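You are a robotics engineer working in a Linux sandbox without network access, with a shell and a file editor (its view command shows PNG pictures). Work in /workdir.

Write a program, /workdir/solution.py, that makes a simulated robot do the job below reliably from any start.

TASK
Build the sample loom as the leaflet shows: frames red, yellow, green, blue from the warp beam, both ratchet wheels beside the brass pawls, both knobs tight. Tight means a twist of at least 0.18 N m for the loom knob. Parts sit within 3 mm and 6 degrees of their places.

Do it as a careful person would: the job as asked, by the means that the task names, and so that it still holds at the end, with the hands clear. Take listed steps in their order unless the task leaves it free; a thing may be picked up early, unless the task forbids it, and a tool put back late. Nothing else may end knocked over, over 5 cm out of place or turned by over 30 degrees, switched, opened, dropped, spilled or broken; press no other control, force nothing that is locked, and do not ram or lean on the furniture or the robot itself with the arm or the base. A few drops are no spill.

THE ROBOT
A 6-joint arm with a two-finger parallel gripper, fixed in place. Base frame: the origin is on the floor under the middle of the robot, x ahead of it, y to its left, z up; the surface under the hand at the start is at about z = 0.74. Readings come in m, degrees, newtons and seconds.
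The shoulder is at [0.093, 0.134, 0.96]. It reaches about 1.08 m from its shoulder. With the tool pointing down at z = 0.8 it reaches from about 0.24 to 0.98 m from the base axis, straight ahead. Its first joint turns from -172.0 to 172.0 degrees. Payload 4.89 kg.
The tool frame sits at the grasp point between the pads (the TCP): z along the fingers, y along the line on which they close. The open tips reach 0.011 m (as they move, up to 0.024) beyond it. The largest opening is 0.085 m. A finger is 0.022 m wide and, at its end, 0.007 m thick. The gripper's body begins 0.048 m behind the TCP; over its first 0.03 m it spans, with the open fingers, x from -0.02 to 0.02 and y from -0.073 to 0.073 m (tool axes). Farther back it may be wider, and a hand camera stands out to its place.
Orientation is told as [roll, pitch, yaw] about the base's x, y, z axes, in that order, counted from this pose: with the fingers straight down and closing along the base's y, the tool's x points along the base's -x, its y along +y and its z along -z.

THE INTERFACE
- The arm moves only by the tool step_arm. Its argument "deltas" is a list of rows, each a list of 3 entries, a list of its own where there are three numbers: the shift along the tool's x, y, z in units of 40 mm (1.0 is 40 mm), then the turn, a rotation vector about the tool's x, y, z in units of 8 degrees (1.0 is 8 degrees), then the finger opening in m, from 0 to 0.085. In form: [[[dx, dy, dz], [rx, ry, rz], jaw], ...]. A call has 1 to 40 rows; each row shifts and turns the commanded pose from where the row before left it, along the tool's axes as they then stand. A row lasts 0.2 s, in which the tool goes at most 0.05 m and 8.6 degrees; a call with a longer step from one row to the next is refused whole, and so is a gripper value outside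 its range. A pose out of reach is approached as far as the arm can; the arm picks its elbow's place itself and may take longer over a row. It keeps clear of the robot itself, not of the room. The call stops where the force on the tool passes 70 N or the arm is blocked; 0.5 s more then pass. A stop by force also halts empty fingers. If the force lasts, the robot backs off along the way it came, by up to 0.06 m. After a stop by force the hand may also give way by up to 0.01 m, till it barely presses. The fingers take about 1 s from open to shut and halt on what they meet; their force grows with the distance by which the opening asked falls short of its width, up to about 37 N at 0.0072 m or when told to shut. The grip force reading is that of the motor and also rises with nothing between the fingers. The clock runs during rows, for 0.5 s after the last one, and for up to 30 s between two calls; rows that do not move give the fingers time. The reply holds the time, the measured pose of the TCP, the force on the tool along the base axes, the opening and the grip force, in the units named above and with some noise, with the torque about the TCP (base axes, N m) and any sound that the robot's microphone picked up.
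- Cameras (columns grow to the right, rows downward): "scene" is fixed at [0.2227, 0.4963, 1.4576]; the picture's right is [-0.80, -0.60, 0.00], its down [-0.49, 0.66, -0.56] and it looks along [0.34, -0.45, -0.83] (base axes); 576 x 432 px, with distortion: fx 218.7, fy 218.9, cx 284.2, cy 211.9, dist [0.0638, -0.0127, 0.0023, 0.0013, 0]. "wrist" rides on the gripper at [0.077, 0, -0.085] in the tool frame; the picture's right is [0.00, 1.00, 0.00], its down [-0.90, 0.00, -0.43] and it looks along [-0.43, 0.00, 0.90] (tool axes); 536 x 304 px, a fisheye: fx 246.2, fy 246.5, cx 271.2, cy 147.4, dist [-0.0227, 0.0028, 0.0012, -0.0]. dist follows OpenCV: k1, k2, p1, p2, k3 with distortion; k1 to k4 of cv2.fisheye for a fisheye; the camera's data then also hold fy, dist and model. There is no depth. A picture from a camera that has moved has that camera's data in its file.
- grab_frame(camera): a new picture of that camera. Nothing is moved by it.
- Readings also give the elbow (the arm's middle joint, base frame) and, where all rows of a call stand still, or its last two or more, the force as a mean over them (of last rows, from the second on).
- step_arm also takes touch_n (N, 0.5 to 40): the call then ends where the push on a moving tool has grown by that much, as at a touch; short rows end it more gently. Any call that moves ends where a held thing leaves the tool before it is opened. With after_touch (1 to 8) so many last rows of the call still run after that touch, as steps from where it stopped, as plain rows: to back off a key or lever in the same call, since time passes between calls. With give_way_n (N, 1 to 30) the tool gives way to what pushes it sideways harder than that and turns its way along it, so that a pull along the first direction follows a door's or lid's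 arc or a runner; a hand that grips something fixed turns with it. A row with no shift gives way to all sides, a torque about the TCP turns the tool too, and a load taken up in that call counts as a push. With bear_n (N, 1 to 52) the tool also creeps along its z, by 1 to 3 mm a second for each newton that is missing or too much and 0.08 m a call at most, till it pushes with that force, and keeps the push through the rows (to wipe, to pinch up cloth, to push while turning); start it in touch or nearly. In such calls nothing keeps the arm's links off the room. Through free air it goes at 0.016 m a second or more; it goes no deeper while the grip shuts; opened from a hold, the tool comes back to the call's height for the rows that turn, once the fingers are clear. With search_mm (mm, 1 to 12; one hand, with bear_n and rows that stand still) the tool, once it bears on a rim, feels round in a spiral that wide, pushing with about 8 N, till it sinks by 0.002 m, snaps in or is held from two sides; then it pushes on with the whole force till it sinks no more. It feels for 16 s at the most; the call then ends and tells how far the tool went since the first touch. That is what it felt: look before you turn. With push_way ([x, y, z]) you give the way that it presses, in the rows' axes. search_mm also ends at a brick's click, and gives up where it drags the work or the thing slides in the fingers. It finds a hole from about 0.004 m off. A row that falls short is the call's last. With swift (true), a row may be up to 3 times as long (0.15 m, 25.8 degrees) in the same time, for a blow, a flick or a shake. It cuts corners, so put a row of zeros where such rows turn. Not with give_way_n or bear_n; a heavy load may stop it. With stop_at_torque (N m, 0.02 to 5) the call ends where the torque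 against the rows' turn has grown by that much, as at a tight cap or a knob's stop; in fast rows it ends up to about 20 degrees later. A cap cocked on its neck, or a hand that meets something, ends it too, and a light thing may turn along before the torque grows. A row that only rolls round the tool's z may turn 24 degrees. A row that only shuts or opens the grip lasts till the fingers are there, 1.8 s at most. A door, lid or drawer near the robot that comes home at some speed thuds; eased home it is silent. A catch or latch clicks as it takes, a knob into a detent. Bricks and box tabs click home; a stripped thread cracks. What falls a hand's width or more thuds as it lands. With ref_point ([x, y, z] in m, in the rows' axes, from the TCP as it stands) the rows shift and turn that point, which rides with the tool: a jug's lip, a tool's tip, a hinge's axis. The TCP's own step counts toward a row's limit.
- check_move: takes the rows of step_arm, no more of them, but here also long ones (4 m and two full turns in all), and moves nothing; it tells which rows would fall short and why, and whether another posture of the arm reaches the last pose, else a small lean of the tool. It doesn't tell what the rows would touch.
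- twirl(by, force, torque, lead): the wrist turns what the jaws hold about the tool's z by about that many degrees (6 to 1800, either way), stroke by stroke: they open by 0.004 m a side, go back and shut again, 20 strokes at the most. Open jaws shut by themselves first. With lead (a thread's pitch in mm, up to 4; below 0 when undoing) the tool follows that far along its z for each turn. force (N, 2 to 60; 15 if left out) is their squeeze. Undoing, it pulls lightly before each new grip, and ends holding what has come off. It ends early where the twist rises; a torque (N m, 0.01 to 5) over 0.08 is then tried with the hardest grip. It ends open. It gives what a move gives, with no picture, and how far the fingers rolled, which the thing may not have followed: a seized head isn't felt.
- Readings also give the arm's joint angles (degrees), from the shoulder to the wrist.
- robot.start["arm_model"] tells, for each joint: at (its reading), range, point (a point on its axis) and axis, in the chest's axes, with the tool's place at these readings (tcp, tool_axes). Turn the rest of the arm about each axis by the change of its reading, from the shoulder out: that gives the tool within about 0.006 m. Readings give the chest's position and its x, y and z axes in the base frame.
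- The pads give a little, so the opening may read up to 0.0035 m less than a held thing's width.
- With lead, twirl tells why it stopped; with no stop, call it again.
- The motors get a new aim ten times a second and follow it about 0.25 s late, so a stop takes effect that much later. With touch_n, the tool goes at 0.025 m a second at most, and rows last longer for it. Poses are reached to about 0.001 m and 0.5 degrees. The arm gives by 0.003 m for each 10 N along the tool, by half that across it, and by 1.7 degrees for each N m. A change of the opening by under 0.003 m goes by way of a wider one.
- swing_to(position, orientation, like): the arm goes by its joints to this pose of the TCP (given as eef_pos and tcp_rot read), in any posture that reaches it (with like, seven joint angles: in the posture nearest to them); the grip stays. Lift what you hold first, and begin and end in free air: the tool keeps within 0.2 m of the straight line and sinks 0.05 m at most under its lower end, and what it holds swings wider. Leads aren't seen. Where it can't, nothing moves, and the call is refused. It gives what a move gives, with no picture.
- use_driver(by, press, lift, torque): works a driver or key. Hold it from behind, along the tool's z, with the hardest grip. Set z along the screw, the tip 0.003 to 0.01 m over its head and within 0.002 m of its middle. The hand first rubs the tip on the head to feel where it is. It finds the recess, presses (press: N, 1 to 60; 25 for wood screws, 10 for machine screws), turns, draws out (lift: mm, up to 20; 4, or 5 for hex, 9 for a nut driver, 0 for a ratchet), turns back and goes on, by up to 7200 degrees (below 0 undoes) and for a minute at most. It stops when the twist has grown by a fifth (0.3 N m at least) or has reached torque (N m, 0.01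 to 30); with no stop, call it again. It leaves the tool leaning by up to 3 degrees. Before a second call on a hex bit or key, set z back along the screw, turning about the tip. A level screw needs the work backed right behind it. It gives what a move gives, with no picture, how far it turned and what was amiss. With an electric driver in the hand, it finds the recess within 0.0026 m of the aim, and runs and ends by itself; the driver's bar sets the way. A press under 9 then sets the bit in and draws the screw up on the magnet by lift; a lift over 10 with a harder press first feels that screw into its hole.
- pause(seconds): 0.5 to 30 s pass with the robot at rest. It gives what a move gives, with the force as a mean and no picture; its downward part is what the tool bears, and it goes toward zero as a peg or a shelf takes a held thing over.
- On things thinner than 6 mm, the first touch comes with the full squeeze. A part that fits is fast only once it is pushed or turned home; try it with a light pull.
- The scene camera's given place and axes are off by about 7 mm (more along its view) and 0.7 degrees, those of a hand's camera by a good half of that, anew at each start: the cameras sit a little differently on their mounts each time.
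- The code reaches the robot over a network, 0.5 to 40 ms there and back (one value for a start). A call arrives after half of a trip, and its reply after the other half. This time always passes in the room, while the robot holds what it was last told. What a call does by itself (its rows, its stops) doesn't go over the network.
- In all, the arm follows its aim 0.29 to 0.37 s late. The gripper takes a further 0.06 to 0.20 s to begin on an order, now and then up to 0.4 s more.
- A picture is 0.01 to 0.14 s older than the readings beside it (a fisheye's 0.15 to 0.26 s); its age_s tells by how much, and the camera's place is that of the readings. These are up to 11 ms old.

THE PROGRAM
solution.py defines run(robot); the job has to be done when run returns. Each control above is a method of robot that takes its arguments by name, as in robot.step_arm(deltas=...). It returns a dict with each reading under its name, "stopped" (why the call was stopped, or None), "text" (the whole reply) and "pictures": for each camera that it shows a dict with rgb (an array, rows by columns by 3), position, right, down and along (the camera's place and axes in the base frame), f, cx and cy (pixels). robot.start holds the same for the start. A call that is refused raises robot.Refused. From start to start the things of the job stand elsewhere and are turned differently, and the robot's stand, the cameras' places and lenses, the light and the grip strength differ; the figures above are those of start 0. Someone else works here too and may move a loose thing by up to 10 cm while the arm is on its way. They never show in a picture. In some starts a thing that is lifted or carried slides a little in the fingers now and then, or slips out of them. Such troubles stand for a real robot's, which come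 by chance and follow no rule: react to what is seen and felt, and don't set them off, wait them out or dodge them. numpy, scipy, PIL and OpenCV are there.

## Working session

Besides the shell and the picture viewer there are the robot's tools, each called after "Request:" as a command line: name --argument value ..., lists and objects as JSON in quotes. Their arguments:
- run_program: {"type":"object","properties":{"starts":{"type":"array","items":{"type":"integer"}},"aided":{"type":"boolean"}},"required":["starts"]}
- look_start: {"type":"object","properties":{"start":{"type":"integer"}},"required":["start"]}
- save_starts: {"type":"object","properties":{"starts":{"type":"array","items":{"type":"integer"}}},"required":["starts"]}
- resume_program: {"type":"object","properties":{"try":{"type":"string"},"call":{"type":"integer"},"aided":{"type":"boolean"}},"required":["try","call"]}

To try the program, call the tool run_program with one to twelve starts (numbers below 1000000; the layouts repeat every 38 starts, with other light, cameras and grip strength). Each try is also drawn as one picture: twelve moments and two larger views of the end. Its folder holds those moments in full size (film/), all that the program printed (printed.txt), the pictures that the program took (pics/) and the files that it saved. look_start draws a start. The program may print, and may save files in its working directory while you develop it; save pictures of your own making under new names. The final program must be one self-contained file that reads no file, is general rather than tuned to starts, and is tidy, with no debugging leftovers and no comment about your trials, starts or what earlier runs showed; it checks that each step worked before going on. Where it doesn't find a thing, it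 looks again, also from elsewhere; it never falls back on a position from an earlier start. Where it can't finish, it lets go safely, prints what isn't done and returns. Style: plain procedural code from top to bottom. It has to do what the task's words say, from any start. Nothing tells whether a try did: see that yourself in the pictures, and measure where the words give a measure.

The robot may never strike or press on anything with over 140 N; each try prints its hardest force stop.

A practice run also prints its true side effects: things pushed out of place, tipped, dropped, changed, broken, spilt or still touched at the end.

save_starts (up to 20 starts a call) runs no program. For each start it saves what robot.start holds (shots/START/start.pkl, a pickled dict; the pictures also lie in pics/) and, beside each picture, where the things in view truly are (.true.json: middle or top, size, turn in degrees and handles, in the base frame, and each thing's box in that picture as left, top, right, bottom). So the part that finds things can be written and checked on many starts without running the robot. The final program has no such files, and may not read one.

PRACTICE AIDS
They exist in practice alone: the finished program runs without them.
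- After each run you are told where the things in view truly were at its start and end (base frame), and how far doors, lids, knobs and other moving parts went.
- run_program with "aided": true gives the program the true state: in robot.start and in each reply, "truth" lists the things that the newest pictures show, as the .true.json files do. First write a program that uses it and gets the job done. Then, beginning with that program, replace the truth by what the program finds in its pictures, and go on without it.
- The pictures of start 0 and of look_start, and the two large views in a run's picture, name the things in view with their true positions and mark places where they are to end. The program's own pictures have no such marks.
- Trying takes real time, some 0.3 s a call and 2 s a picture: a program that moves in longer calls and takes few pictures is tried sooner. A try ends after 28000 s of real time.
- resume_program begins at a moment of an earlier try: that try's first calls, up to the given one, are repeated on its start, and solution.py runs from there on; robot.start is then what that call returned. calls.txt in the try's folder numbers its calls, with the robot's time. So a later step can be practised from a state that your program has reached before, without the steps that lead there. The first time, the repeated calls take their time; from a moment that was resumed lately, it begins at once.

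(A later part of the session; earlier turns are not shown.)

```bash
cd /workdir && ls && wc -l src/*.py && cat build.sh && ls dev runs | head -150
```

```text
build.sh
dev
pics
runs
shots
solution.py
src
start0
tab.py
   70 src/a_head.py
  164 src/b_models.py
  233 src/c_vision.py
  194 src/d_find.py
  205 src/e_motion.py
  104 src/f_survey.py
  263 src/g_pick.py
  125 src/h_place.py
   64 src/k_run.py
 1422 total
#!/bin/bash
# build.sh [final | extra.py]
cd /workdir
cat src/*.py > solution.py
if [ "$1" != final ]; then
  echo "WRAPPED='pick_up locate put_in let_go travel survey get_bearings tighten set_down look_for_loom look_around look_everywhere find_loom_again drag_clear lay_flat stand_up screw_on final_check'.split()" >> solution.py
  cat dev/z_debug.py >> solution.py
  [ -n "$1" ] && cat "$1" >> solution.py
fi
python3 -c "import ast;ast.parse(open('solution.py').read())" && wc -l solution.py
dev:
P.json
ba.py
cam.py
col.py
ex1.py
ex2.py
ex3.py
ex4.py
h17.npy
lib0.py
loomfit.py
loomopt.py
meas.py
resume.py
show.sh
src_v1
src_v2
stats.py
t_cal.py
t_cal2.py
t_cal3.py
t_dims.py
t_find.py
t_grip.py
t_hand.py
tools.py
tries.py
x1.py
x2.py
x3.py
x4.py
x5.py
z_debug.py

runs:
002_start1
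003_start17
004_start17
005_start17
006_start7
007_start0
007_start10
007_start11
007_start12
007_start13
007_start14
007_start16
007_start19
007_start4
007_start5
008_start1
008_start7
009_start1
010_start1
010_start3
010_start7
010_start8
011_start7
012_start3
012_start4
012_start5
012_start7
015_start3
015_start4
015_start5
015_start7
016_start5
017_start0
017_start14
017_start17
017_start19
017_start41
017_start5
017_start54
017_start9
018_start1
018_start10
018_start12
018_start13
018_start2
018_start54
018_start6
018_start8
```

```bash
cd /workdir && cat src/a_head.py src/b_models.py src/c_vision.py
```

```text
"""Builds the sample loom: rollers, heddle frames, reed, reed rail, cross beams, castle board, knobs.

Everything is found with the wrist camera, by fitting the edges of solid models to its pictures.
Poses are 4 x 4 matrices in metres; the models are written in millimetres.
"""
from types import SimpleNamespace

import cv2
import numpy as np
from scipy.spatial.transform import Rotation

MM = 0.001
DEG = np.pi / 180
TABLE_Z = 0.74
UP = np.array([0.0, 0.0, 1.0])


# ---------------------------------------------------------------- poses

def shift(x=0.0, y=0.0, z=0.0):
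    pose = np.eye(4)
    pose[:3, 3] = x, y, z
    return pose


def turn(axis, degrees):
    pose = np.eye(4)
    pose[:3, :3] = Rotation.from_euler(axis, degrees, degrees=True).as_matrix()
    return pose


def twist(six):
    """The pose of a shift followed by a rotation vector."""
    pose = shift(*six[:3])
    pose[:3, :3] = cv2.Rodrigues(np.array(six[3:], float))[0]
    return pose


def raised(pose, height):
    return shift(z=height) @ pose


def untwist(pose):
    return np.r_[pose[:3, 3], Rotation.from_matrix(pose[:3, :3]).as_rotvec()]


def inverse(pose):
    return np.linalg.inv(pose)


def carry(pose, points):
    return np.asarray(points) @ pose[:3, :3].T + pose[:3, 3]


def unit(vectors):
    return vectors / (np.linalg.norm(vectors, axis=-1, keepdims=True) + 1e-12)


def heading(vector):
    return np.degrees(np.arctan2(vector[1], vector[0]))


def wrap(degrees):
    return (degrees + 180) % 360 - 180


def angle_between(a, b):
    return np.degrees(np.arccos(np.clip(unit(a) @ unit(b), -1, 1)))


# ---------------------------------------------------------------- models

# A colour is log(red / green), log(blue / green) and log(green), each counted from the table's grey:
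# first its usual value, then how far it strays. "any" stands for whatever lies behind a thing.
COLOURS = {
    "any": ((0, 0, 0), (99, 99, 99)),
    "wood": ((0.27, -0.33, -0.15), (0.11, 0.15, 0.8)),
    "walnut": ((0.21, -0.07, -0.65), (0.10, 0.11, 0.45)),
    "yarn": ((-0.14, 0.37, -0.7), (0.10, 0.15, 0.5)),
    "red": ((0.70, -0.02, -0.65), (0.22, 0.13, 0.6)),
    "yellow": ((0.16, -0.65, 0.1), (0.11, 0.30, 0.6)),
    "green": ((-0.35, -0.24, -0.25), (0.15, 0.15, 0.6)),
    "blue": ((-0.27, 0.46, -0.5), (0.14, 0.17, 0.6)),
    "black": ((0.03, 0.05, -0.9), (0.07, 0.08, 0.42)),
    "knob": ((0.08, 0.04, -0.8), (0.07, 0.08, 0.5)),
    "brass": ((0.17, -0.45, -0.4), (0.12, 0.25, 0.8)),
    "steel": ((0.03, 0.0, 0.0), (0.15, 0.2, 1.5)),
    "hole": ((0.2, -0.15, -1.2), (0.4, 0.4, 1.2)),
    "paper": ((0.0, 0.03, 0.55), (0.10, 0.12, 0.3)),
    "table": ((0.0, 0.0, -0.05), (0.05, 0.06, 0.45)),
}
COLOUR_NAMES = list(COLOURS)
COLOUR_MEAN = np.array([COLOURS[name][0] for name in COLOUR_NAMES], np.float32)
COLOUR_SPREAD = np.array([COLOURS[name][1] for name in COLOUR_NAMES], np.float32)


def box(x, y, z, colour, axis=-1):
    """A box between these limits; with an axis, the cylinder along it that fills the box."""
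    limits = np.sort(np.array([x, y, z], float), axis=1) * MM
    return SimpleNamespace(low=limits[:, 0], high=limits[:, 1], colour=COLOUR_NAMES.index(colour), axis=axis)


def rod(x, diameter, colour):
    return box(x, (-diameter / 2, diameter / 2), (-diameter / 2, diameter / 2), colour, axis=0)


def peg(x, y, z, diameter, colour):
    return box((x - diameter / 2, x + diameter / 2), (y - diameter / 2, y + diameter / 2), z, colour, axis=2)


def model(solids, spacing, fewest=2):
    """The solids with points along their edges and rims, and the edges' directions there."""
    points, tangents = [], []
    for solid in solids:
        middle, half = (solid.low + solid.high) / 2, (solid.high - solid.low) / 2
        for along in range(3) if solid.axis < 0 else [solid.axis]:
            a, b, c = np.roll(np.eye(3), -along, axis=0)
            if solid.axis < 0:
                count = max(fewest, round(2 * half[along] / (spacing * MM)))
                steps = (np.arange(count) + 0.5) / count * 2 - 1
                for corner in (b + c, b - c, c - b, -b - c):
                    points.append(middle + (steps[:, None] * a + corner) * half)
                    tangents.append(np.tile(a, (count, 1)))
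            else:
                count = max(12, round(2 * np.pi * (half @ b) / (spacing * MM)))
                angles = np.arange(count)[:, None] * 2 * np.pi / count
                for end in (a, -a):
                    points.append(middle + (end + np.cos(angles) * b + np.sin(angles) * c) * half)
                    tangents.append(np.cos(angles) * c - np.sin(angles) * b)
    low, high = np.min([s.low for s in solids], axis=0), np.max([s.high for s in solids], axis=0)
    return SimpleNamespace(solids=solids, points=np.vstack(points), tangents=np.vstack(tangents),
                           spacing=spacing * MM, low=low, high=high)


def loom_model():
    """x runs from the warp beam to the take-up roller, z up from the table; the pawls are on the -y side."""
    solids = [box((-151, 151), (-82, 82), (0, 17), "wood")]
    ribs = [-61] + [slot + side * 4.6 for slot in (-45, -25, -5, 15) for side in (-1, 1)] + [31]
    for side in (1, -1):
        wall, inner = (side * 66, side * 82), (side * 57.2, side * 66)
        solids += [box((-151, 151), wall, (17, 39), "wood"), box((-61, 31), wall, (57, 117), "wood"),
                   box((-61, 31), inner, (17, 31), "wood"), box((52, 74), wall, (57, 96.6), "walnut"),
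                   peg(-15, side * 74, (117, 136), 5.5, "steel"), peg(63, side * 74, (96.6, 109.5), 5, "steel")]
        solids += [box(x, wall, (39, 57), "wood") for x in ((-151, -105.8), (-94.2, 96.8), (108.4, 151))]
        solids += [box(ribs[i:i + 2], inner, (31, 116), "wood") for i in range(0, 10, 2)]
        for end in (1, -1):
            solids += [box((end * 129.2, end * 151), wall, (57, 81), "wood"),
                       peg(end * 140, side * 74, (81, 93.6), 5, "steel"),
                       box((63 + end * 4.8, 63 + end * 11), inner, (17, 96.6), "walnut")]
    return model(solids, 5)


def roller_model(*winding):
    """x runs along the axle, the ratchet wheel is at -x."""
    return model([*winding, rod((-62, 62), 28, "wood"), rod((-86, 86), 10, "steel"), rod((-90, -86), 30, "brass")], 3)


def frame_model(height, colour):
    """Two bars and two posts; the notches where they meet stand for the bevelled corners."""
    top = height / 2
    return model([box((-62.4, 62.4), (-4, 4), (side * top, side * (top - 10.3)), colour) for side in (1, -1)]
                 + [box((side * 64.7, side * 54.7), (-4, 4), (2.3 - top, top - 2.3), colour) for side in (1, -1)], 3, 12)


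def bar_model(width, height, colour):
    holes = [peg(x, 0, (-height / 2 - 0.05, height / 2 + 0.05), 7.4, "hole") for x in (-74, 74)]
    return model([box((-86, 86), (-width / 2, width / 2), (-height / 2, height / 2), colour)] + holes, 2.5)


def part(name, kind, shape, x, z, drop, y=0):
    """x, y and z give the part's place in the loom; it goes down into that place from drop higher up.

    Its rests are the ways in which it can lie, each with the quarter turns that bring it upright.
    """
    body = shape.solids[0]
    half = body.high if kind == "roller" else shape.high
    rests = [(0, np.eye(4))]
    if kind != "roller":
        rests += [(2 if kind == "knob" else 0, turn("x", 180)), (1, turn("y", 90)), (1, turn("y", -90))]
    if kind in ("frame", "bar"):
        rests += [(2, turn("x", 90)), (2, turn("x", -90))]
    return SimpleNamespace(name=name, kind=kind, shape=shape, colour=body.colour, half=half, rests=rests,
                           place=shift(x * MM, y * MM, z * MM) @ turn("z", 90), drop=drop * MM,
                           pose=None, strayed_to=None, done=False)


def spun(item, pose, direction):
    """A round part's pose, turned about its own axis till its y lies nearest to this direction."""
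    x, y, z = direction @ pose[:3, :3]
    if item.kind == "roller":
        return pose @ turn("x", heading([y, z]))
    return pose @ turn("z", heading([y, -x])) if item.kind == "knob" else pose


def stance(item, pose):
    """How the part lies: its quarter turns from upright, its frame turned z upward, and that frame's turn back."""
    pose = spun(item, pose, np.cross(UP, pose[:3, 2 if item.kind == "knob" else 0]))
    turns, rest = max(item.rests, key=lambda option: (pose @ option[1].T)[2, 2] + 0.2 * (option[0] == 0))
    return turns, pose @ rest.T, rest


def half_sizes(item, rest):
    return np.abs(rest[:3, :3]) @ item.half


def parts_list():
    """The parts in the leaflet's order."""
    beam = bar_model(22, 18, "wood")
    knob = model([peg(0, 0, (-4, 9), 27.3, "knob"), peg(0, 0, (-9, -4), 18, "knob"),
                  peg(0, 0, (-9.05, 9.05), 7.4, "hole")], 1.5)
    return [part("warp beam", "roller", roller_model(rod((-49.5, 49.5), 41.3, "yarn")), -100, 44.8, 18),
            part("take-up roller", "roller", roller_model(), 102.6, 44.8, 18),
            part("red heddle frame", "frame", frame_model(80, "red"), -45, 71.8, 85),
            part("yellow heddle frame", "frame", frame_model(80, "yellow"), -25, 71.8, 85),
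            part("green heddle frame", "frame", frame_model(80, "green"), -5, 71.8, 85),
            part("blue heddle frame", "frame", frame_model(80, "blue"), 15, 71.8, 85),
            part("reed", "frame", frame_model(64, "black"), 63, 63.8, 65),
            part("reed rail", "bar", bar_model(20, 16, "walnut"), 63, 105.4, 12),
            part("back cross beam", "bar", beam, -140, 90.8, 12),
            part("front cross beam", "bar", beam, 140, 90.8, 12),
            part("castle board", "bar", bar_model(50, 12, "wood"), -15, 123.8, 18),
            part("first knob", "knob", knob, -15, 138.8, 6, y=74),
            part("second knob", "knob", knob, -15, 138.8, 6, y=-74)]


LOOM = loom_model()
LOOM_BULK = model([box((-153, 153), (-86, 84), (0, 60), "wood")]
                  + [box(x, (side * 56, side * 84), (0, top), "wood") for side in (1, -1)
                     for x, top in (((-63, 33), 118), ((50, 76), 108), ((128, 153), 92), ((-153, -128), 92))], 20)
LEAFLET = model([box((-210, 210), (0, 310), (-3, 0), "paper")], 10)
LEAFLET_SLOPE = 59
BENCH_LENGTH, BENCH_DEPTH = 1.32, 0.78


# ---------------------------------------------------------------- pictures

def tip_reach(gap):
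    """How far the finger tips reach beyond the TCP at this opening."""
    return np.sqrt(0.0571 ** 2 - (gap / 2 - 0.0049) ** 2) - 0.0325


def camera_pose(raw):
    pose = shift(*raw["position"])
    pose[:3, :3] = Rotation.from_matrix(np.stack([raw["right"], raw["down"], raw["along"]], axis=1)).as_matrix()
    return pose


def to_pixels(lens, points):
    """Where points in the camera's frame show in the fisheye picture."""
    radius = np.hypot(points[..., 0], points[..., 1]) + 1e-12
    angle = np.arctan2(radius, points[..., 2])
    square, k = angle * angle, lens.dist
    scale = angle * (1 + square * (k[0] + square * (k[1] + square * (k[2] + square * k[3])))) / radius
    return points[..., :2] * scale[..., None] * lens.focal + lens.centre


def eye(picture):
    """The camera's true pose: the given one, corrected by the calibration of its mount."""
    return picture.given @ picture.lens.correction


def project(picture, points):
    return to_pixels(picture.lens, carry(inverse(eye(picture)), points))


def sample(image, pixels):
    flat = np.ascontiguousarray(pixels.reshape(-1, pixels.shape[-2], 2), np.float32)
    values = cv2.remap(image, flat, None, cv2.INTER_LINEAR)
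    return values.reshape(pixels.shape[:-1] + image.shape[2:])


def free_view(lens, gap, shape):
    """1 where the picture shows the room, 0 on the fingers and outside the lens's circle."""
    free = np.zeros(shape, np.uint8)
    cv2.circle(free, (shape[1] // 2, shape[0] // 2), shape[1] // 2 - 8, 1, -1)
    free[:2] = free[-2:] = 0
    tip, pad = tip_reach(gap), gap / 2
    slices = [(0.011, pad, pad + 0.0075, tip), (0.011, pad, pad + 0.008, tip - 0.03),
              (0.0145, pad, pad + 0.027, tip - 0.034), (0.02, pad, pad + 0.034, tip - 0.05),
              (0.02, 0.0, 0.075, -0.07)]
    hand, to_camera = np.zeros(shape, np.uint8), inverse(lens.mount @ lens.correction)
    for side in (1, -1):
        for pair in zip(slices, slices[1:]):
            corners = [(x, side * y, z) for half, inner, outer, z in pair for x in (half, -half) for y in (inner, outer)]
            pixels = to_pixels(lens, carry(to_camera, corners))
            cv2.fillConvexPoly(hand, cv2.convexHull(pixels.round().astype(np.int32)), 1)
    free[cv2.dilate(hand, np.ones((lens.margin, lens.margin), np.uint8)) > 0] = 0
    slot = [(-0.011, side * (pad - 0.0008), z) for side in (1, -1) for z in (tip, -0.033)]
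    if pad > 0.002 and lens.margin < 10:
        cv2.fillConvexPoly(free, cv2.convexHull(to_pixels(lens, carry(to_camera, slot)).round().astype(np.int32)), 1)
    return free.astype(np.float32)


def table_grey(seen):
    """The commonest of these colours that a grey table may have."""
    few = seen[::25]
    crowd = (np.abs(few[:, None] - few) < [0.03, 0.03, 0.3]).all(axis=2).mean(axis=1)
    oddness = (((few - [0.03, -0.1, 4.95]) / [0.05, 0.06, 0.25]) ** 2).sum(axis=1) / 2
    grey = few[(np.log(crowd) - oddness).argmax()]
    for _ in range(2):
        grey = np.median(seen[(np.abs(seen - grey) < [0.04, 0.04, 0.6]).all(axis=1)], axis=0)
    return grey


def prepare(lens, raw, gap):
    """A picture with its colours counted from the table's grey."""
    rgb = cv2.GaussianBlur(raw["rgb"].astype(np.float32), (0, 0), 0.6)
    logs = np.log(rgb + 4)
    colours = np.dstack([logs[..., 0] - logs[..., 1], logs[..., 2] - logs[..., 1], logs[..., 1]])
    free = free_view(lens, gap, rgb.shape[:2])
    seen = colours[::3, ::3][free[::3, ::3] > 0]
    if len(lens.greys) < 9:
        lens.greys.append(table_grey(seen))
    grey = np.median(lens.greys, axis=0)
    near = (np.abs(seen - grey) < [0.04, 0.04, 0.6]).all(axis=1)
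    if near.mean() > 0.03:
        grey[2] = (grey[2] + np.median(seen[near, 2])) / 2
    given = camera_pose(raw)
    return SimpleNamespace(lens=lens, rgb=rgb, colours=(colours - grey).astype(np.float32), free=free,
                           given=given, tool=given @ inverse(lens.mount))


def likeness(colours, index):
    """From 0 to 1, how much these colours look like the listed colour with this index."""
    distance = (((colours - COLOUR_MEAN[index]) / COLOUR_SPREAD[index]) ** 2).sum(axis=-1)
    return 1 / (1 + (distance / 2.5) ** 2)


# ---------------------------------------------------------------- fitting models to pictures

def cast(solids, origin, rays):
    """For each ray: the distance to the first solid, its colour and a number for the face that is hit."""
    depth = np.full(len(rays), np.inf)
    colour, face = np.zeros(len(rays), int), np.full(len(rays), -1)
    rays = np.where(np.abs(rays) < 1e-9, 1e-9, rays).T.copy()
    for solid in solids:
        one, other = (solid.low - origin)[:, None] / rays, (solid.high - origin)[:, None] / rays
        enter, leave = np.minimum(one, other), np.maximum(one, other)
        if solid.axis >= 0:
            across = [axis for axis in range(3) if axis != solid.axis]
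            offset = (origin - (solid.low + solid.high) / 2)[across]
            radius = (solid.high - solid.low)[across[0]] / 2
            a, b = (rays[across] ** 2).sum(axis=0), offset @ rays[across]
            square = b * b - a * (offset @ offset - radius ** 2)
            root = np.where(square > 0, np.sqrt(np.abs(square)), -1.0)
            enter[across], leave[across] = (-b - root) / a, (-b + root) / a
        near = enter.max(axis=0)
        hit = (near < leave.min(axis=0)) & (near > 0) & (near < depth)
        depth[hit], colour[hit], face[hit] = near[hit], solid.colour, enter[:, hit].argmax(axis=0)
    return depth, colour, face


def outlines(shape, origin):
    """The model's edge points, with those along which its cylinders turn away from this viewpoint."""
    points, tangents = [shape.points], [shape.tangents]
    for solid in shape.solids:
        if solid.axis >= 0:
            middle, half = (solid.low + solid.high) / 2, (solid.high - solid.low) / 2
            axis, radius = np.eye(3)[solid.axis], half[(solid.axis + 1) % 3]
            outward = (origin - middle) * (1 - axis)
            cosine = radius / (np.linalg.norm(outward) + 1e-9)
            if cosine < 1:
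                count = max(2, round(2 * half[solid.axis] / shape.spacing))
                line = middle + ((np.arange(count) + 0.5) / count * 2 - 1)[:, None] * axis * half
                for sine in np.sqrt(1 - cosine ** 2) * np.array([1, -1]):
                    points.append(line + radius * (cosine * unit(outward) + sine * np.cross(axis, unit(outward))))
                    tangents.append(np.tile(axis, (count, 1)))
    return np.vstack(points), np.vstack(tangents)


def visible_edges(picture, shape, pose, blockers=(), creases=True):
    """The edge points that this picture should show, with the colours on their two sides."""
    to_camera = inverse(eye(picture)) @ pose
    origin = inverse(to_camera)[:3, 3]
    points, tangents = outlines(shape, origin)
    sight = points - origin
    distance = np.linalg.norm(sight, axis=1)
    across = np.cross(tangents, unit(sight))
    keep = np.linalg.norm(across, axis=1) > 0.05
    across = unit(across) * distance[:, None] / picture.lens.focal[0]
    for pixels in (-3, 3):
        keep &= sample(picture.free, to_pixels(picture.lens, carry(to_camera, points + pixels * across))) > 0.99
    points, tangents, sight, distance, across = (values[keep] for values in (points, tangents, sight, distance, across))
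    rays = np.vstack([unit(sight + pixels * across) for pixels in (0, -0.3, 0.3, -2, 2)])
    depth, colour, face = (part.reshape(5, -1) for part in cast(shape.solids, origin, rays))
    depth = np.minimum(depth, 9.0)
    keep = depth[0] > distance - 0.7 * MM
    keep &= (colour[1] != colour[2]) | ((face[1] != face[2]) | (np.abs(depth[1] - depth[2]) > 5 * MM)) & creases
    for near, far in ((1, 3), (2, 4)):
        keep &= (colour[near] == colour[far]) & (face[near] == face[far])
    for other, other_pose in blockers:
        change = inverse(other_pose) @ pose
        blocked = cast(other.solids, carry(change, origin), rays @ change[:3, :3].T)[0].reshape(5, -1)
        keep &= (blocked > distance - 2 * MM).all(axis=0)
    return SimpleNamespace(points=points[keep], tangents=tangents[keep], across=across[keep], sides=colour[1:3, keep])


def match_edges(picture, edges, pose, reach):
    """Looks across each edge point, up to reach pixels far, for the step in colour that suits it."""
    to_camera = inverse(eye(picture)) @ pose
    pixels, ahead, aside = (to_pixels(picture.lens, carry(to_camera, edges.points + step))
                            for step in (0, edges.tangents * 1e-4, edges.across))
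    along = unit(ahead - pixels)
    normal = along[:, ::-1] * [1, -1]
    normal *= np.sign(((aside - pixels) * normal).sum(axis=1))[:, None]
    steps = np.arange(-2 * reach - 5, 2 * reach + 6) / 2
    line = pixels[:, None] + steps[None, :, None] * normal[:, None]
    rgb, colours = (sum(sample(image, line + k * along[:, None]) for k in (-1, 0, 1)) / 3
                    for image in (picture.rgb, picture.colours))
    free = sample(picture.free, line) > 0.99
    slope = np.linalg.norm(rgb[:, 2:] - rgb[:, :-2], axis=2)
    left, here, right = slope[:, 3:-5], slope[:, 4:-4], slope[:, 5:-3]
    contrast = np.linalg.norm((colours[:, 8:-2] - colours[:, 2:-8]) * [2.5, 2.5, 1], axis=2)
    score = contrast / (contrast + 0.25) * ((here >= left) & (here > right) & free[:, 10:] & free[:, :-10])
    first, second = edges.sides[0][:, None], edges.sides[1][:, None]
    before, after = colours[:, :-10], colours[:, 10:]
    score *= (0.1 + 0.9 * likeness(before, first)) * (0.1 + 0.9 * likeness(after, second))
    score *= 1 - 0.5 * np.where(first == 0, likeness(before, second), np.where(second == 0, likeness(after, first), 0))
    best = (score / (1 + (steps[5:-5] / reach) ** 2)).argmax(axis=1)
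    left, here, right, score = (values[np.arange(len(best)), best] for values in (left, here, right, score))
    offset = steps[5:-5][best] + np.clip(0.25 * (right - left) / (2 * here - left - right + 1e-6), -0.5, 0.5)
    return SimpleNamespace(points=edges.points, normal=normal, offset=offset, score=score,
                           target=((pixels * normal).sum(axis=1) + offset))


def misfit(lens, to_camera, match):
    return (to_pixels(lens, carry(to_camera, match.points)) * match.normal).sum(axis=1) - match.target


def fit(pictures, shape, pose, sigma, reaches, blockers=(), mount_sigma=None, pivot=np.eye(4), creases=True):
    """Moves the pose till the model's edges lie on those in the pictures.

    sigma is how far the pose may be from the given one, in mm and degrees along the axes of the pivot, a frame
    in the model. With mount_sigma the camera's mount is calibrated too. Returns the pose and, from 0 to 1, how well
    the pictures bear it out.
    """
    lens, first = pictures[0].lens, pose
    sigma = np.r_[sigma, mount_sigma] if mount_sigma else np.array(sigma)
    sigma = sigma * np.resize([MM] * 3 + [DEG] * 3, len(sigma))
    nudges = [pivot @ twist(step) @ inverse(pivot) for step in np.eye(6) * 1e-5]
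    quality = 0.0
    for reach in reaches:
        views = [(picture, visible_edges(picture, shape, pose, blockers, creases)) for picture in pictures]
        views = [(picture, match_edges(picture, edges, pose, reach)) for picture, edges in views if len(edges.points)]
        scores = np.concatenate([[]] + [match.score for _, match in views])
        if len(scores) < 8:
            return pose, 0.0
        for scale in np.array([0.6, 0.35, 0.2, 0.2]) * max(reach, 2.5):
            errors, slopes = [], []
            for picture, match in views:
                to_camera = inverse(eye(picture)) @ pose
                moved = [to_camera @ nudge for nudge in nudges]
                moved += [inverse(nudge) @ to_camera for nudge in nudges if mount_sigma]
                errors.append(misfit(lens, to_camera, match))
                slopes.append(np.stack([misfit(lens, other, match) - errors[-1] for other in moved], axis=1) / 1e-5)
            errors, slopes = np.concatenate(errors), np.vstack(slopes)
            weights = scores / (1 + (errors / scale) ** 2) ** 2 / scale ** 2 * 0.5
            away = np.r_[untwist(inverse(first @ pivot) @ pose @ pivot), untwist(lens.correction)][:len(sigma)]
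            step = -np.linalg.solve(slopes.T @ (slopes * weights[:, None]) + np.diag(sigma ** -2),
                                    slopes.T @ (errors * weights) + away / sigma ** 2)
            pose = pose @ pivot @ twist(step[:6]) @ inverse(pivot)
            if mount_sigma:
                lens.correction = lens.correction @ twist(step[6:])
        quality = np.mean(np.minimum(scores / 0.4, 1) / (1 + (errors / 0.9) ** 4))
    return pose, float(quality)
```

```bash
cd /workdir && cat src/d_find.py src/e_motion.py
```

```text
# ---------------------------------------------------------------- finding things

FLAT = (20, 20, 0.02, 0.01, 0.01, 10)
LOOSE = (15, 15, 10, 12, 12, 12)
MAP_CELL = 0.004
SCATTER = np.random.default_rng(0).uniform(-0.8, 0.8, (60, 3))


def grid_points(frame, size, cell):
    """The world points of a grid in the frame's x-y plane, around its origin."""
    x, y = np.meshgrid(*[(np.arange(round(side / cell)) - round(side / cell) // 2) * cell for side in size])
    return carry(frame, np.dstack([x, y, 0 * x]))


def open_view(picture, blockers):
    """1 where neither the fingers nor these things hide the room."""
    free = picture.free.copy()
    for shape, pose in blockers:
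        for solid in shape.solids:
            inside = ((shape.points > solid.low - 1e-6) & (shape.points < solid.high + 1e-6)).all(axis=1)
            seen = carry(inverse(eye(picture)) @ pose, shape.points[inside])
            seen = seen[unit(seen)[:, 2] > 0.2]
            if len(seen) > 2:
                cv2.fillConvexPoly(free, cv2.convexHull(to_pixels(picture.lens, seen).round().astype(np.int32)), 0)
    return free


def top_view(pictures, images, points, blockers=()):
    """The images, one for each picture, laid on these points and averaged; close views count most."""
    total, weights = 0, 0
    for picture, image in zip(pictures, images):
        pixels = project(picture, points)
        sight = eye(picture)[:3, 3] - points
        weight = sample(open_view(picture, blockers), pixels) * (0.3 / np.linalg.norm(sight, axis=-1)) ** 5
        total, weights = total + weight * sample(image, pixels), weights + weight
    return (total / (weights + 1e-9)).astype(np.float32), weights > 1e-4


def likely_poses(pictures, colour, size, frame, span, cell, count, blockers=(), rim=0.008):
    """The poses in the frame's level plane at which a patch of this colour and size stands out best."""
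    points = grid_points(frame, span, cell)
    like, _ = top_view(pictures, [likeness(picture.colours, colour) for picture in pictures], points, blockers)
    half = int((np.hypot(size[0], size[1]) / 2 + rim) / cell) + 1
    y, x = np.mgrid[-half:half + 1, -half:half + 1] * cell
    best, best_yaw = np.full(like.shape, -1.0), np.zeros(like.shape)
    for yaw in np.arange(0, 180, 3.0) if size[0] != size[1] else [0.0]:
        u, v = x * np.cos(yaw * DEG) + y * np.sin(yaw * DEG), y * np.cos(yaw * DEG) - x * np.sin(yaw * DEG)
        outside = np.maximum(np.abs(u) - size[0] / 2, np.abs(v) - size[1] / 2)
        if size[0] == size[1]:
            outside = np.hypot(u, v) - size[0] / 2
        inner, ring = outside < 0, (outside > cell / 2) & (outside < rim + cell / 2)
        score = cv2.filter2D(like, -1, (inner / inner.sum() - ring / ring.sum()).astype(np.float32),
                             borderType=cv2.BORDER_REPLICATE)
        best_yaw[score > best] = yaw
        best = np.maximum(best, score)
    poses = []
    while len(poses) < count and best.max() > 0.08:
        row, column = np.unravel_index(best.argmax(), best.shape)
        poses.append(shift(*points[row, column]) @ turn("z", heading(frame[:3, 0]) + best_yaw[row, column]))
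        x, y, _ = np.moveaxis(carry(inverse(poses[-1]), points), -1, 0)
        best[(np.abs(x) < max(size[0] / 3, 0.02)) & (np.abs(y) < max(size[1] / 2, 0.012))] = -1
    return poses


def best_fit(pictures, shape, poses, sigma, reaches, blockers=()):
    fits = [fit(pictures, shape, pose, sigma, reaches, blockers) for pose in poses]
    return max(fits, key=lambda result: result[1], default=(None, 0.0))


def find_loom(pictures, middle, span, blockers=()):
    """The loom's pose and how well the pictures bear it out."""
    spots = likely_poses(pictures, COLOUR_NAMES.index("wood"), (0.31, 0.175), shift(*middle[:2], TABLE_Z + 0.05),
                         (span, span), 0.006, 2, rim=0.03)
    poses = [spot @ shift(z=-0.05) @ turn("z", flip + off) for spot in spots for flip in (0, 180) for off in (-7, 7)]
    return best_fit(pictures, LOOM, poses, (40, 40, 0.02, 0.01, 0.01, 20), (20, 14, 10, 6, 3), blockers)


def find_bench(pictures, middle):
    """The bench's frame: origin in the middle of its front edge, y towards its back."""
    images = [likeness(picture.colours, COLOUR_NAMES.index("table")) for picture in pictures]
    cell, best = 0.004, (-1, None)
    frame = shift(middle[0], middle[1], TABLE_Z) @ turn("z", heading(middle) - 90)
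    like, seen = top_view(pictures, images, grid_points(frame, (1.6, 1.6), cell))
    for yaw in np.arange(-60, 60, 0.5):
        spin = cv2.getRotationMatrix2D((200, 200), yaw, 1)
        rows, known = (cv2.warpAffine(image, spin, (400, 400))[80:200] for image in (like, seen.astype(np.float32)))
        step = ((rows[3:] - rows[:-3]) * known[3:] * known[:-3]).sum(axis=1)
        if step.max() > best[0]:
            best = step.max(), frame @ turn("z", yaw) @ shift(y=(step.argmax() + 81.5 - 200) * cell)
    frame = best[1]
    points = grid_points(frame @ shift(y=0.25), (2.4, 0.46), cell)
    slopes = []
    for picture in pictures:
        pixels = project(picture, points)
        light, free = sample(picture.colours[..., 2].copy(), pixels), sample(picture.free, pixels)
        weight = (free[:, 3:] * free[:, :-3] > 0.99) / np.linalg.norm(eye(picture)[:3, 3] - points, axis=-1)[:, 3:] ** 4
        slopes.append((np.clip(light[:, 3:] - light[:, :-3], -0.3, 0.3) * weight, weight))
    slope = np.median(sum(s for s, _ in slopes) / (sum(w for _, w in slopes) + 1e-9), axis=0)
    apart = round(BENCH_LENGTH / cell)
    start = (slope[:-apart] - slope[apart:]).argmax()
    return frame @ shift((start + 1.5 - points.shape[1] // 2) * cell + BENCH_LENGTH / 2)


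def find_leaflet(pictures, bench, blockers):
    """The pose of the leaflet's sheet, or None."""
    x, y = np.meshgrid(np.linspace(-0.2, 0.2, 9), (0.008, 0.05, 0.1))
    inner = np.c_[x.ravel(), y.ravel(), 0 * x.ravel()]
    outer = np.array([(x, -0.015, 0) for x in np.linspace(-0.2, 0.2, 9)]
                     + [(x, y, 0) for x in (-0.23, 0.23) for y in (0.01, 0.05, 0.1)])
    marks = carry(turn("x", LEAFLET_SLOPE), np.vstack([inner, outer]))
    feet = grid_points(bench @ shift(y=0.5), (0.9, 0.4), 0.012).reshape(-1, 1, 3)
    images = [np.clip(picture.colours[..., 2], 0, 0.6) for picture in pictures]
    best = -1, None
    for yaw in np.arange(-30, 31, 4):
        spin = (bench @ turn("z", yaw))[:3, :3]
        light, _ = top_view(pictures, images, feet + marks @ spin.T)
        score = light[:, :len(inner)].mean(axis=1) - light[:, len(inner):].mean(axis=1)
        if score.max() > best[0]:
            best = score.max(), shift(*feet[score.argmax(), 0] - bench[:3, 3]) @ bench @ turn("z", yaw)
    pose, quality = fit(pictures, LEAFLET, best[1] @ turn("x", LEAFLET_SLOPE), (15, 8, 15, 1, 3, 3), (12, 8, 4), blockers)
    return pose if quality > 0.15 else None


def map_bare_table(pictures, bench):
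    """A map of the bench: its points, and for each how far around it the table is bare."""
    points = grid_points(bench @ shift(y=BENCH_DEPTH / 2), (BENCH_LENGTH, BENCH_DEPTH), MAP_CELL)
    like, seen = top_view(pictures, [likeness(p.colours, COLOUR_NAMES.index("table")) for p in pictures], points)
    bare = np.pad((cv2.medianBlur(like, 5) > 0.5) & seen, 1).astype(np.uint8)
    return points, cv2.distanceTransform(bare, cv2.DIST_L2, 5)[1:-1, 1:-1] * MAP_CELL


def surface_match(pictures, shape, pose, blockers):
    """From 0 to 1, how well the pictures show the model's main colour where it stands."""
    values = []
    for picture in pictures:
        origin = carry(inverse(pose), eye(picture)[:3, 3])
        rays = unit(np.vstack([(s.low + s.high + (s.high - s.low) * SCATTER) / 2 for s in shape.solids]) - origin)
        depth, colour, _ = cast(shape.solids, origin, rays)
        keep = np.isfinite(depth) & (colour == shape.solids[0].colour)
        if keep.any():
            pixels = project(picture, carry(pose, origin + rays[keep] * depth[keep, None]))
            like = likeness(sample(picture.colours, pixels), colour[keep])
            values.append(like[sample(open_view(picture, blockers), pixels) > 0.99])
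    values = np.concatenate([[]] + values)
    return float(values.mean()) if len(values) > 5 else 0.0


def clearest(pictures, point, count, blockers):
    """The nearest pictures that show this point."""
    showing = [p for p in pictures if sample(open_view(p, blockers), project(p, [point]))[0] > 0.99]
    return sorted(showing, key=lambda picture: np.linalg.norm(eye(picture)[:3, 3] - point))[:count]


def judge(pictures, item, pose, reaches, blockers):
    """The part's pose fitted from this one, and how well its edges and colours show there.

    A slight lean is hard to see, so the part counts as level unless a lean fits clearly better.
    """
    pose, quality = fit(pictures, item.shape, pose, LOOSE, reaches, blockers)
    _, frame, rest = stance(item, pose)
    long = half_sizes(item, rest)[0] > 0.045
    along = frame[:3, 0] * [1, 1, long]
    level = shift(*frame[:3, 3]) @ turn("z", heading(along)) @ turn("y", angle_between(along, UP) - 90)
    if item.kind != "roller" and angle_between(level[:3, 2], frame[:3, 2]) < 15:
        sigma = np.r_[LOOSE[:3], np.array([0.05, 12 if long else 0.05, 12]) @ np.abs(rest[:3, :3])]
        other = fit(pictures, item.shape, level @ rest, sigma, reaches[-3:], blockers)
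        pose, quality = other if other[1] > quality - 0.05 else (pose, quality)
    turns, frame, rest = stance(item, pose)
    pose = frame @ rest if turns else frame
    return pose, quality * np.sqrt(surface_match(pictures, item.shape, pose, blockers))


def find_part(pictures, item, bench, blockers, around=None):
    """The poses at which the pictures may show this part, each with its quality, the best first.

    The search covers the bench, or its piece around a point. A part that has strayed may have fallen over.
    """
    low, high = np.array([-BENCH_LENGTH / 2, -0.02]), np.array([BENCH_LENGTH / 2, BENCH_DEPTH])
    if around is not None:
        middle = np.clip(carry(inverse(bench), around)[:2], low, high)
        low, high = np.maximum(low, middle - 0.22), np.minimum(high, middle + 0.22)
    results = []
    for _, rest in item.rests[:1] + item.rests[4:5] * (item.strayed_to is not None):
        half = half_sizes(item, rest)
        rise = 0 if item.kind == "roller" else half[2]
        height = (0.026 if item.kind == "roller" else 0.013 if half[2] > 0.03 else 0.006) + 2 * rise
        for spot in likely_poses(pictures, item.colour, 2 * half, bench @ shift(*(low + high) / 2, height), high - low,
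                                 0.0025, 7 if around is None else 4, blockers):
            near = clearest(pictures, spot[:3, 3], 3, blockers)
            results += [judge(near, item, raised(spot, -rise) @ turn("z", flip) @ rest, (8, 5, 3, 2), blockers)
                        for flip in ((0, 180) if item.kind == "roller" else (0,)) if near]
    return sorted(results, key=lambda result: -result[1])


# ---------------------------------------------------------------- room for the arm

DOWN = turn("y", 180)
OPEN = 0.085
STRETCH_RANGE = 0.23, 0.812
WRIST_RANGE = 168
SHOULDER_LIMIT = -108
TABLE = model([box((-2000, 2000), (-2000, 2000), (-500, 0), "table")], 2000)
WALLS = model([box((side * 665, side * 2000), (-2000, 2000), (-500, 2000), "any") for side in (1, -1)], 2000)
NO_LOAD = np.zeros((0, 3))
BUMP = model([box((-12, 12), (-5, 5), (-30, 0), "any")], 20)


class Setback(Exception):
    """A step did not work; the text says how."""


def arm_for(job, tools):
    """For each tool pose: the first and last joint angles and the three corners of the wrist."""
    wrist = tools[:, :3, 3] - 0.242 * tools[:, :3, 2]
    x, y = (wrist - job.shoulder)[:, :2].T
    first = np.arctan2(y, x) - np.arcsin(0.134 / np.maximum(np.hypot(x, y), 0.134))
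    side = np.c_[-np.sin(first), np.cos(first), 0 * first]
    back = unit(np.cross(side, tools[:, :3, 2]))
    last = np.arctan2(-(back * tools[:, :3, 1]).sum(axis=1), (back * tools[:, :3, 0]).sum(axis=1))
    corners = np.stack([wrist, wrist + 0.1 * back, wrist + 0.1 * back - 0.134 * side], axis=1)
    return first / DEG, last / DEG, corners


def hand_balls(gap):
    """Balls (x, y, z, radius) in the tool's frame that cover the hand and its camera, with some air."""
    tip, pad = tip_reach(gap), gap / 2
    balls = [(0, 0, z, 0.046) for z in np.arange(-0.095, -0.25, -0.025)]
    balls += [(0.085, y, -0.1, 0.03) for y in (-0.008, 0.008)] + [(0.05, 0, -0.11, 0.028), (-0.04, 0, -0.11, 0.022)]
    for side in (1, -1):
        balls += [(x, side * (pad + 0.0036), tip - back, 0.0036)
                  for x in (-0.0075, 0, 0.0075) for back in (0.0036, 0.011, 0.019, 0.027)]
        for x in (-0.005, 0.005):
            balls += [(x, side * (pad + 0.014), tip - 0.046, 0.015), (x, side * (0.04 + 0.2 * gap), -0.06, 0.019),
                      (x, side * 0.015, -0.068, 0.02)]
    return np.array(balls)


def assembly(job, but=None):
    """The shapes and poses of the loom and of the parts that are in it."""
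    return [(LOOM, job.loom)] + [(item.shape, job.loom @ item.place) for item in job.parts
                                 if item.done and item is not but]


def obstacles(job, but):
    """The shapes and poses of all that the arm is known to have around it."""
    things = [(TABLE, shift(z=TABLE_Z)), (WALLS, job.bench), (LEAFLET, job.leaflet)] + assembly(job) + job.bumps
    things += [(item.shape, item.pose) for item in job.parts if not (item.done or item is but or item is job.held)]
    return [(shape, pose) for shape, pose in things if pose is not None]


def hand_and_load(tools, gap, load):
    """The centres and radii of balls that cover the hand, and these points of its load, at each tool pose."""
    balls = np.vstack([hand_balls(gap), np.c_[load, np.zeros(len(load))]])
    return np.einsum("nij,bj->nbi", tools[:, :3, :3], balls[:, :3]) + tools[:, None, :3, 3], balls[:, 3]


def clearance(job, tools, gap, but=None, load=NO_LOAD):
    """For each tool pose, the least distance from the arm, and its load, to anything; -1 out of reach."""
    tools = np.asarray(tools)
    first, last, corners = arm_for(job, tools)
    centres, radii = hand_and_load(tools, gap, load)
    centres, radii = np.concatenate([centres, corners], axis=1), np.r_[radii, [0.075] * 3]
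    least = np.full(centres.shape[:2], 0.05)
    for shape, pose in obstacles(job, but):
        points = carry(inverse(pose), centres)
        near = (np.maximum(shape.low - points, points - shape.high).max(axis=2) - radii) < least
        points, radius = points[near], np.broadcast_to(radii, near.shape)[near]
        for solid in shape.solids if near.any() else ():
            offset, half = np.abs(points - (solid.low + solid.high) / 2), (solid.high - solid.low) / 2
            beyond = offset - half
            if solid.axis >= 0:
                radial = np.linalg.norm(np.delete(offset, solid.axis, axis=1), axis=1)
                beyond = np.c_[beyond[:, solid.axis], radial - half[solid.axis - 1]]
            distance = np.linalg.norm(np.maximum(beyond, 0), axis=1) + np.minimum(beyond.max(axis=1), 0)
            least[near] = np.minimum(least[near], distance - radius)
    stretch = np.linalg.norm(corners[:, 2] - job.shoulder, axis=1)
    in_reach = (stretch == np.clip(stretch, *STRETCH_RANGE)) & (np.abs(last) < WRIST_RANGE) & (first > SHOULDER_LIMIT)
    return np.where(in_reach, least.min(axis=1), -1)


# ---------------------------------------------------------------- moving

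def take_reading(job, reading):
    job.reading, job.gap = reading, reading["finger_gap"]
    job.tool = shift(*reading["eef_pos"]) @ turn("xyz", reading["tcp_rot"]) @ DOWN


def lean_and_yaw(tool):
    """The tool's orientation as a turn about the vertical followed by a lean."""
    lean = unit(np.cross(tool[:3, 2], UP)) * angle_between(-UP, tool[:3, 2]) * DEG
    return lean, heading(-(twist(np.r_[0, 0, 0, -lean]) @ tool)[:3, 0])


def line(job, start, goal, step):
    """The poses after start on a straight way to goal; the hand turns the way that the wrist allows."""
    (lean, yaw), (last_lean, last_yaw) = lean_and_yaw(start), lean_and_yaw(goal)
    first, last, _ = arm_for(job, np.array([start, goal]))
    spin = wrap(last_yaw - yaw)
    spin += 360 * round((first[1] - first[0] - last[1] + last[0] - spin) / 360)
    way = goal[:3, 3] - start[:3, 3]
    count = int(max(np.linalg.norm(way) / step, (abs(spin) + np.linalg.norm(last_lean - lean) / DEG) / 8)) + 1
    return [twist(np.r_[start[:3, 3] + share * way, lean + share * (last_lean - lean)]) @ turn("z", yaw + share * spin)
            @ DOWN for share in np.arange(1, count + 1) / count]


def follow(job, poses, **options):
    """Moves through the poses and tells whether it got through with no stop.

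    The joints stick a little, so the aim is drawn part of the way to where the tool truly is.
    """
    steps = [untwist(inverse(a) @ b) for a, b in zip([job.aim] + poses, poses + poses[-1:])]
    rows = [[(step[:3] / 0.04).tolist(), (step[3:] / (8 * DEG)).tolist(), job.jaw] for step in steps]
    for first in range(0, len(rows), 40):
        take_reading(job, job.robot.step_arm(deltas=rows[first:first + 40], **options))
        job.aim = job.tool
        if job.held and job.gap < job.width - 0.006:
            job.held.pose, job.held.strayed_to = None, carry(job.tool, job.grip[:3, 3])
            job.held = None
            raise Setback("it slipped out of the fingers")
        if job.reading["stopped"]:
            return False
    lag = untwist(inverse(poses[-1]) @ job.tool)
    if np.linalg.norm(lag[:3]) > 0.012 or np.linalg.norm(lag[3:]) > 5 * DEG:
        raise Setback("the arm does not get there")
    job.aim = poses[-1] @ twist(lag * 0.25)
    return True


def move(job, goal, step=0.02, **options):
    return follow(job, line(job, job.aim, goal, step), **options)


def feel_towards(job, goal, step, force):
    """Goes to the goal unless it meets this force twice at one spot."""
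    before = None
    while not move(job, goal, step, touch_n=force):
        if before is not None and np.linalg.norm(job.tool[:3, 3] - before) < 1.2 * MM:
            return False
        before = job.tool[:3, 3]
    return True


def set_jaw(job, opening):
    job.jaw = float(np.clip(opening, 0, OPEN))
    take_reading(job, job.robot.step_arm(deltas=[[[0, 0, 0], [0, 0, 0], job.jaw]]))


def load_points(job):
    """Points of the held part, in the tool's frame."""
    return carry(job.grip, job.held.shape.points[::7]) if job.held else NO_LOAD


def travel(job, goal):
    """Goes to the goal by the lowest way that is clear: up and towards the robot, across, and down."""
    routes = [[goal]]
    for height in (0.92, 0.96, 1.0, 1.05, 1.1):
        for pull in (0, 0.06, 0.15):
            tops = [shift(*pull * unit(job.shoulder - end[:3, 3]) * [1, 1, 0] + UP * max(height - end[2, 3], 0)) @ end
                    for end in (job.tool, goal)]
            routes.append(tops + [goal])
    gap, load = job.width if job.held else job.jaw, load_points(job)
    ends = clearance(job, [job.tool, goal], gap, load=load)
    best = -1, None
    for route in routes:
        poses = [pose for a, b in zip([job.tool] + route, route) for pose in line(job, a, b, 0.012)]
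        places = np.array([pose[:3, 3] for pose in poses])
        wanted = np.minimum(0.03, np.minimum(*[room - 0.002 + 0.3 * np.linalg.norm(places - end[:3, 3], axis=1)
                                               for room, end in zip(ends, (job.tool, goal))]))
        spare = (clearance(job, poses, gap, load=load) - wanted).min()
        if spare > best[0]:
            best = spare, route
        if spare >= 0:
            break
    if best[0] < -0.015:
        raise Setback("there is no clear way")
    poses, start = [], job.aim
    for corner in best[1]:
        poses += line(job, start, corner, 0.03 if job.held else 0.04) + [corner]
        start = corner
    if not follow(job, poses):
        raise Setback("the arm was stopped on its way: " + job.reading["stopped"])


def settle(job, goal, point, tolerance):
    """Goes to the goal, then shifts the hand till this point of the tool's frame is right across the fingers."""
    move(job, goal, 0.008)
    for _ in range(3):
        miss = carry(goal, point) - carry(job.tool, point)
        miss -= goal[:3, 2] * (miss @ goal[:3, 2])
        if np.linalg.norm(miss) < tolerance:
            break
        move(job, shift(*miss * 0.8) @ job.aim)


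def photo(job):
    raw = job.robot.grab_frame(camera="wrist")["pictures"]["wrist"]
    return prepare(job.lens, raw, job.gap)
```

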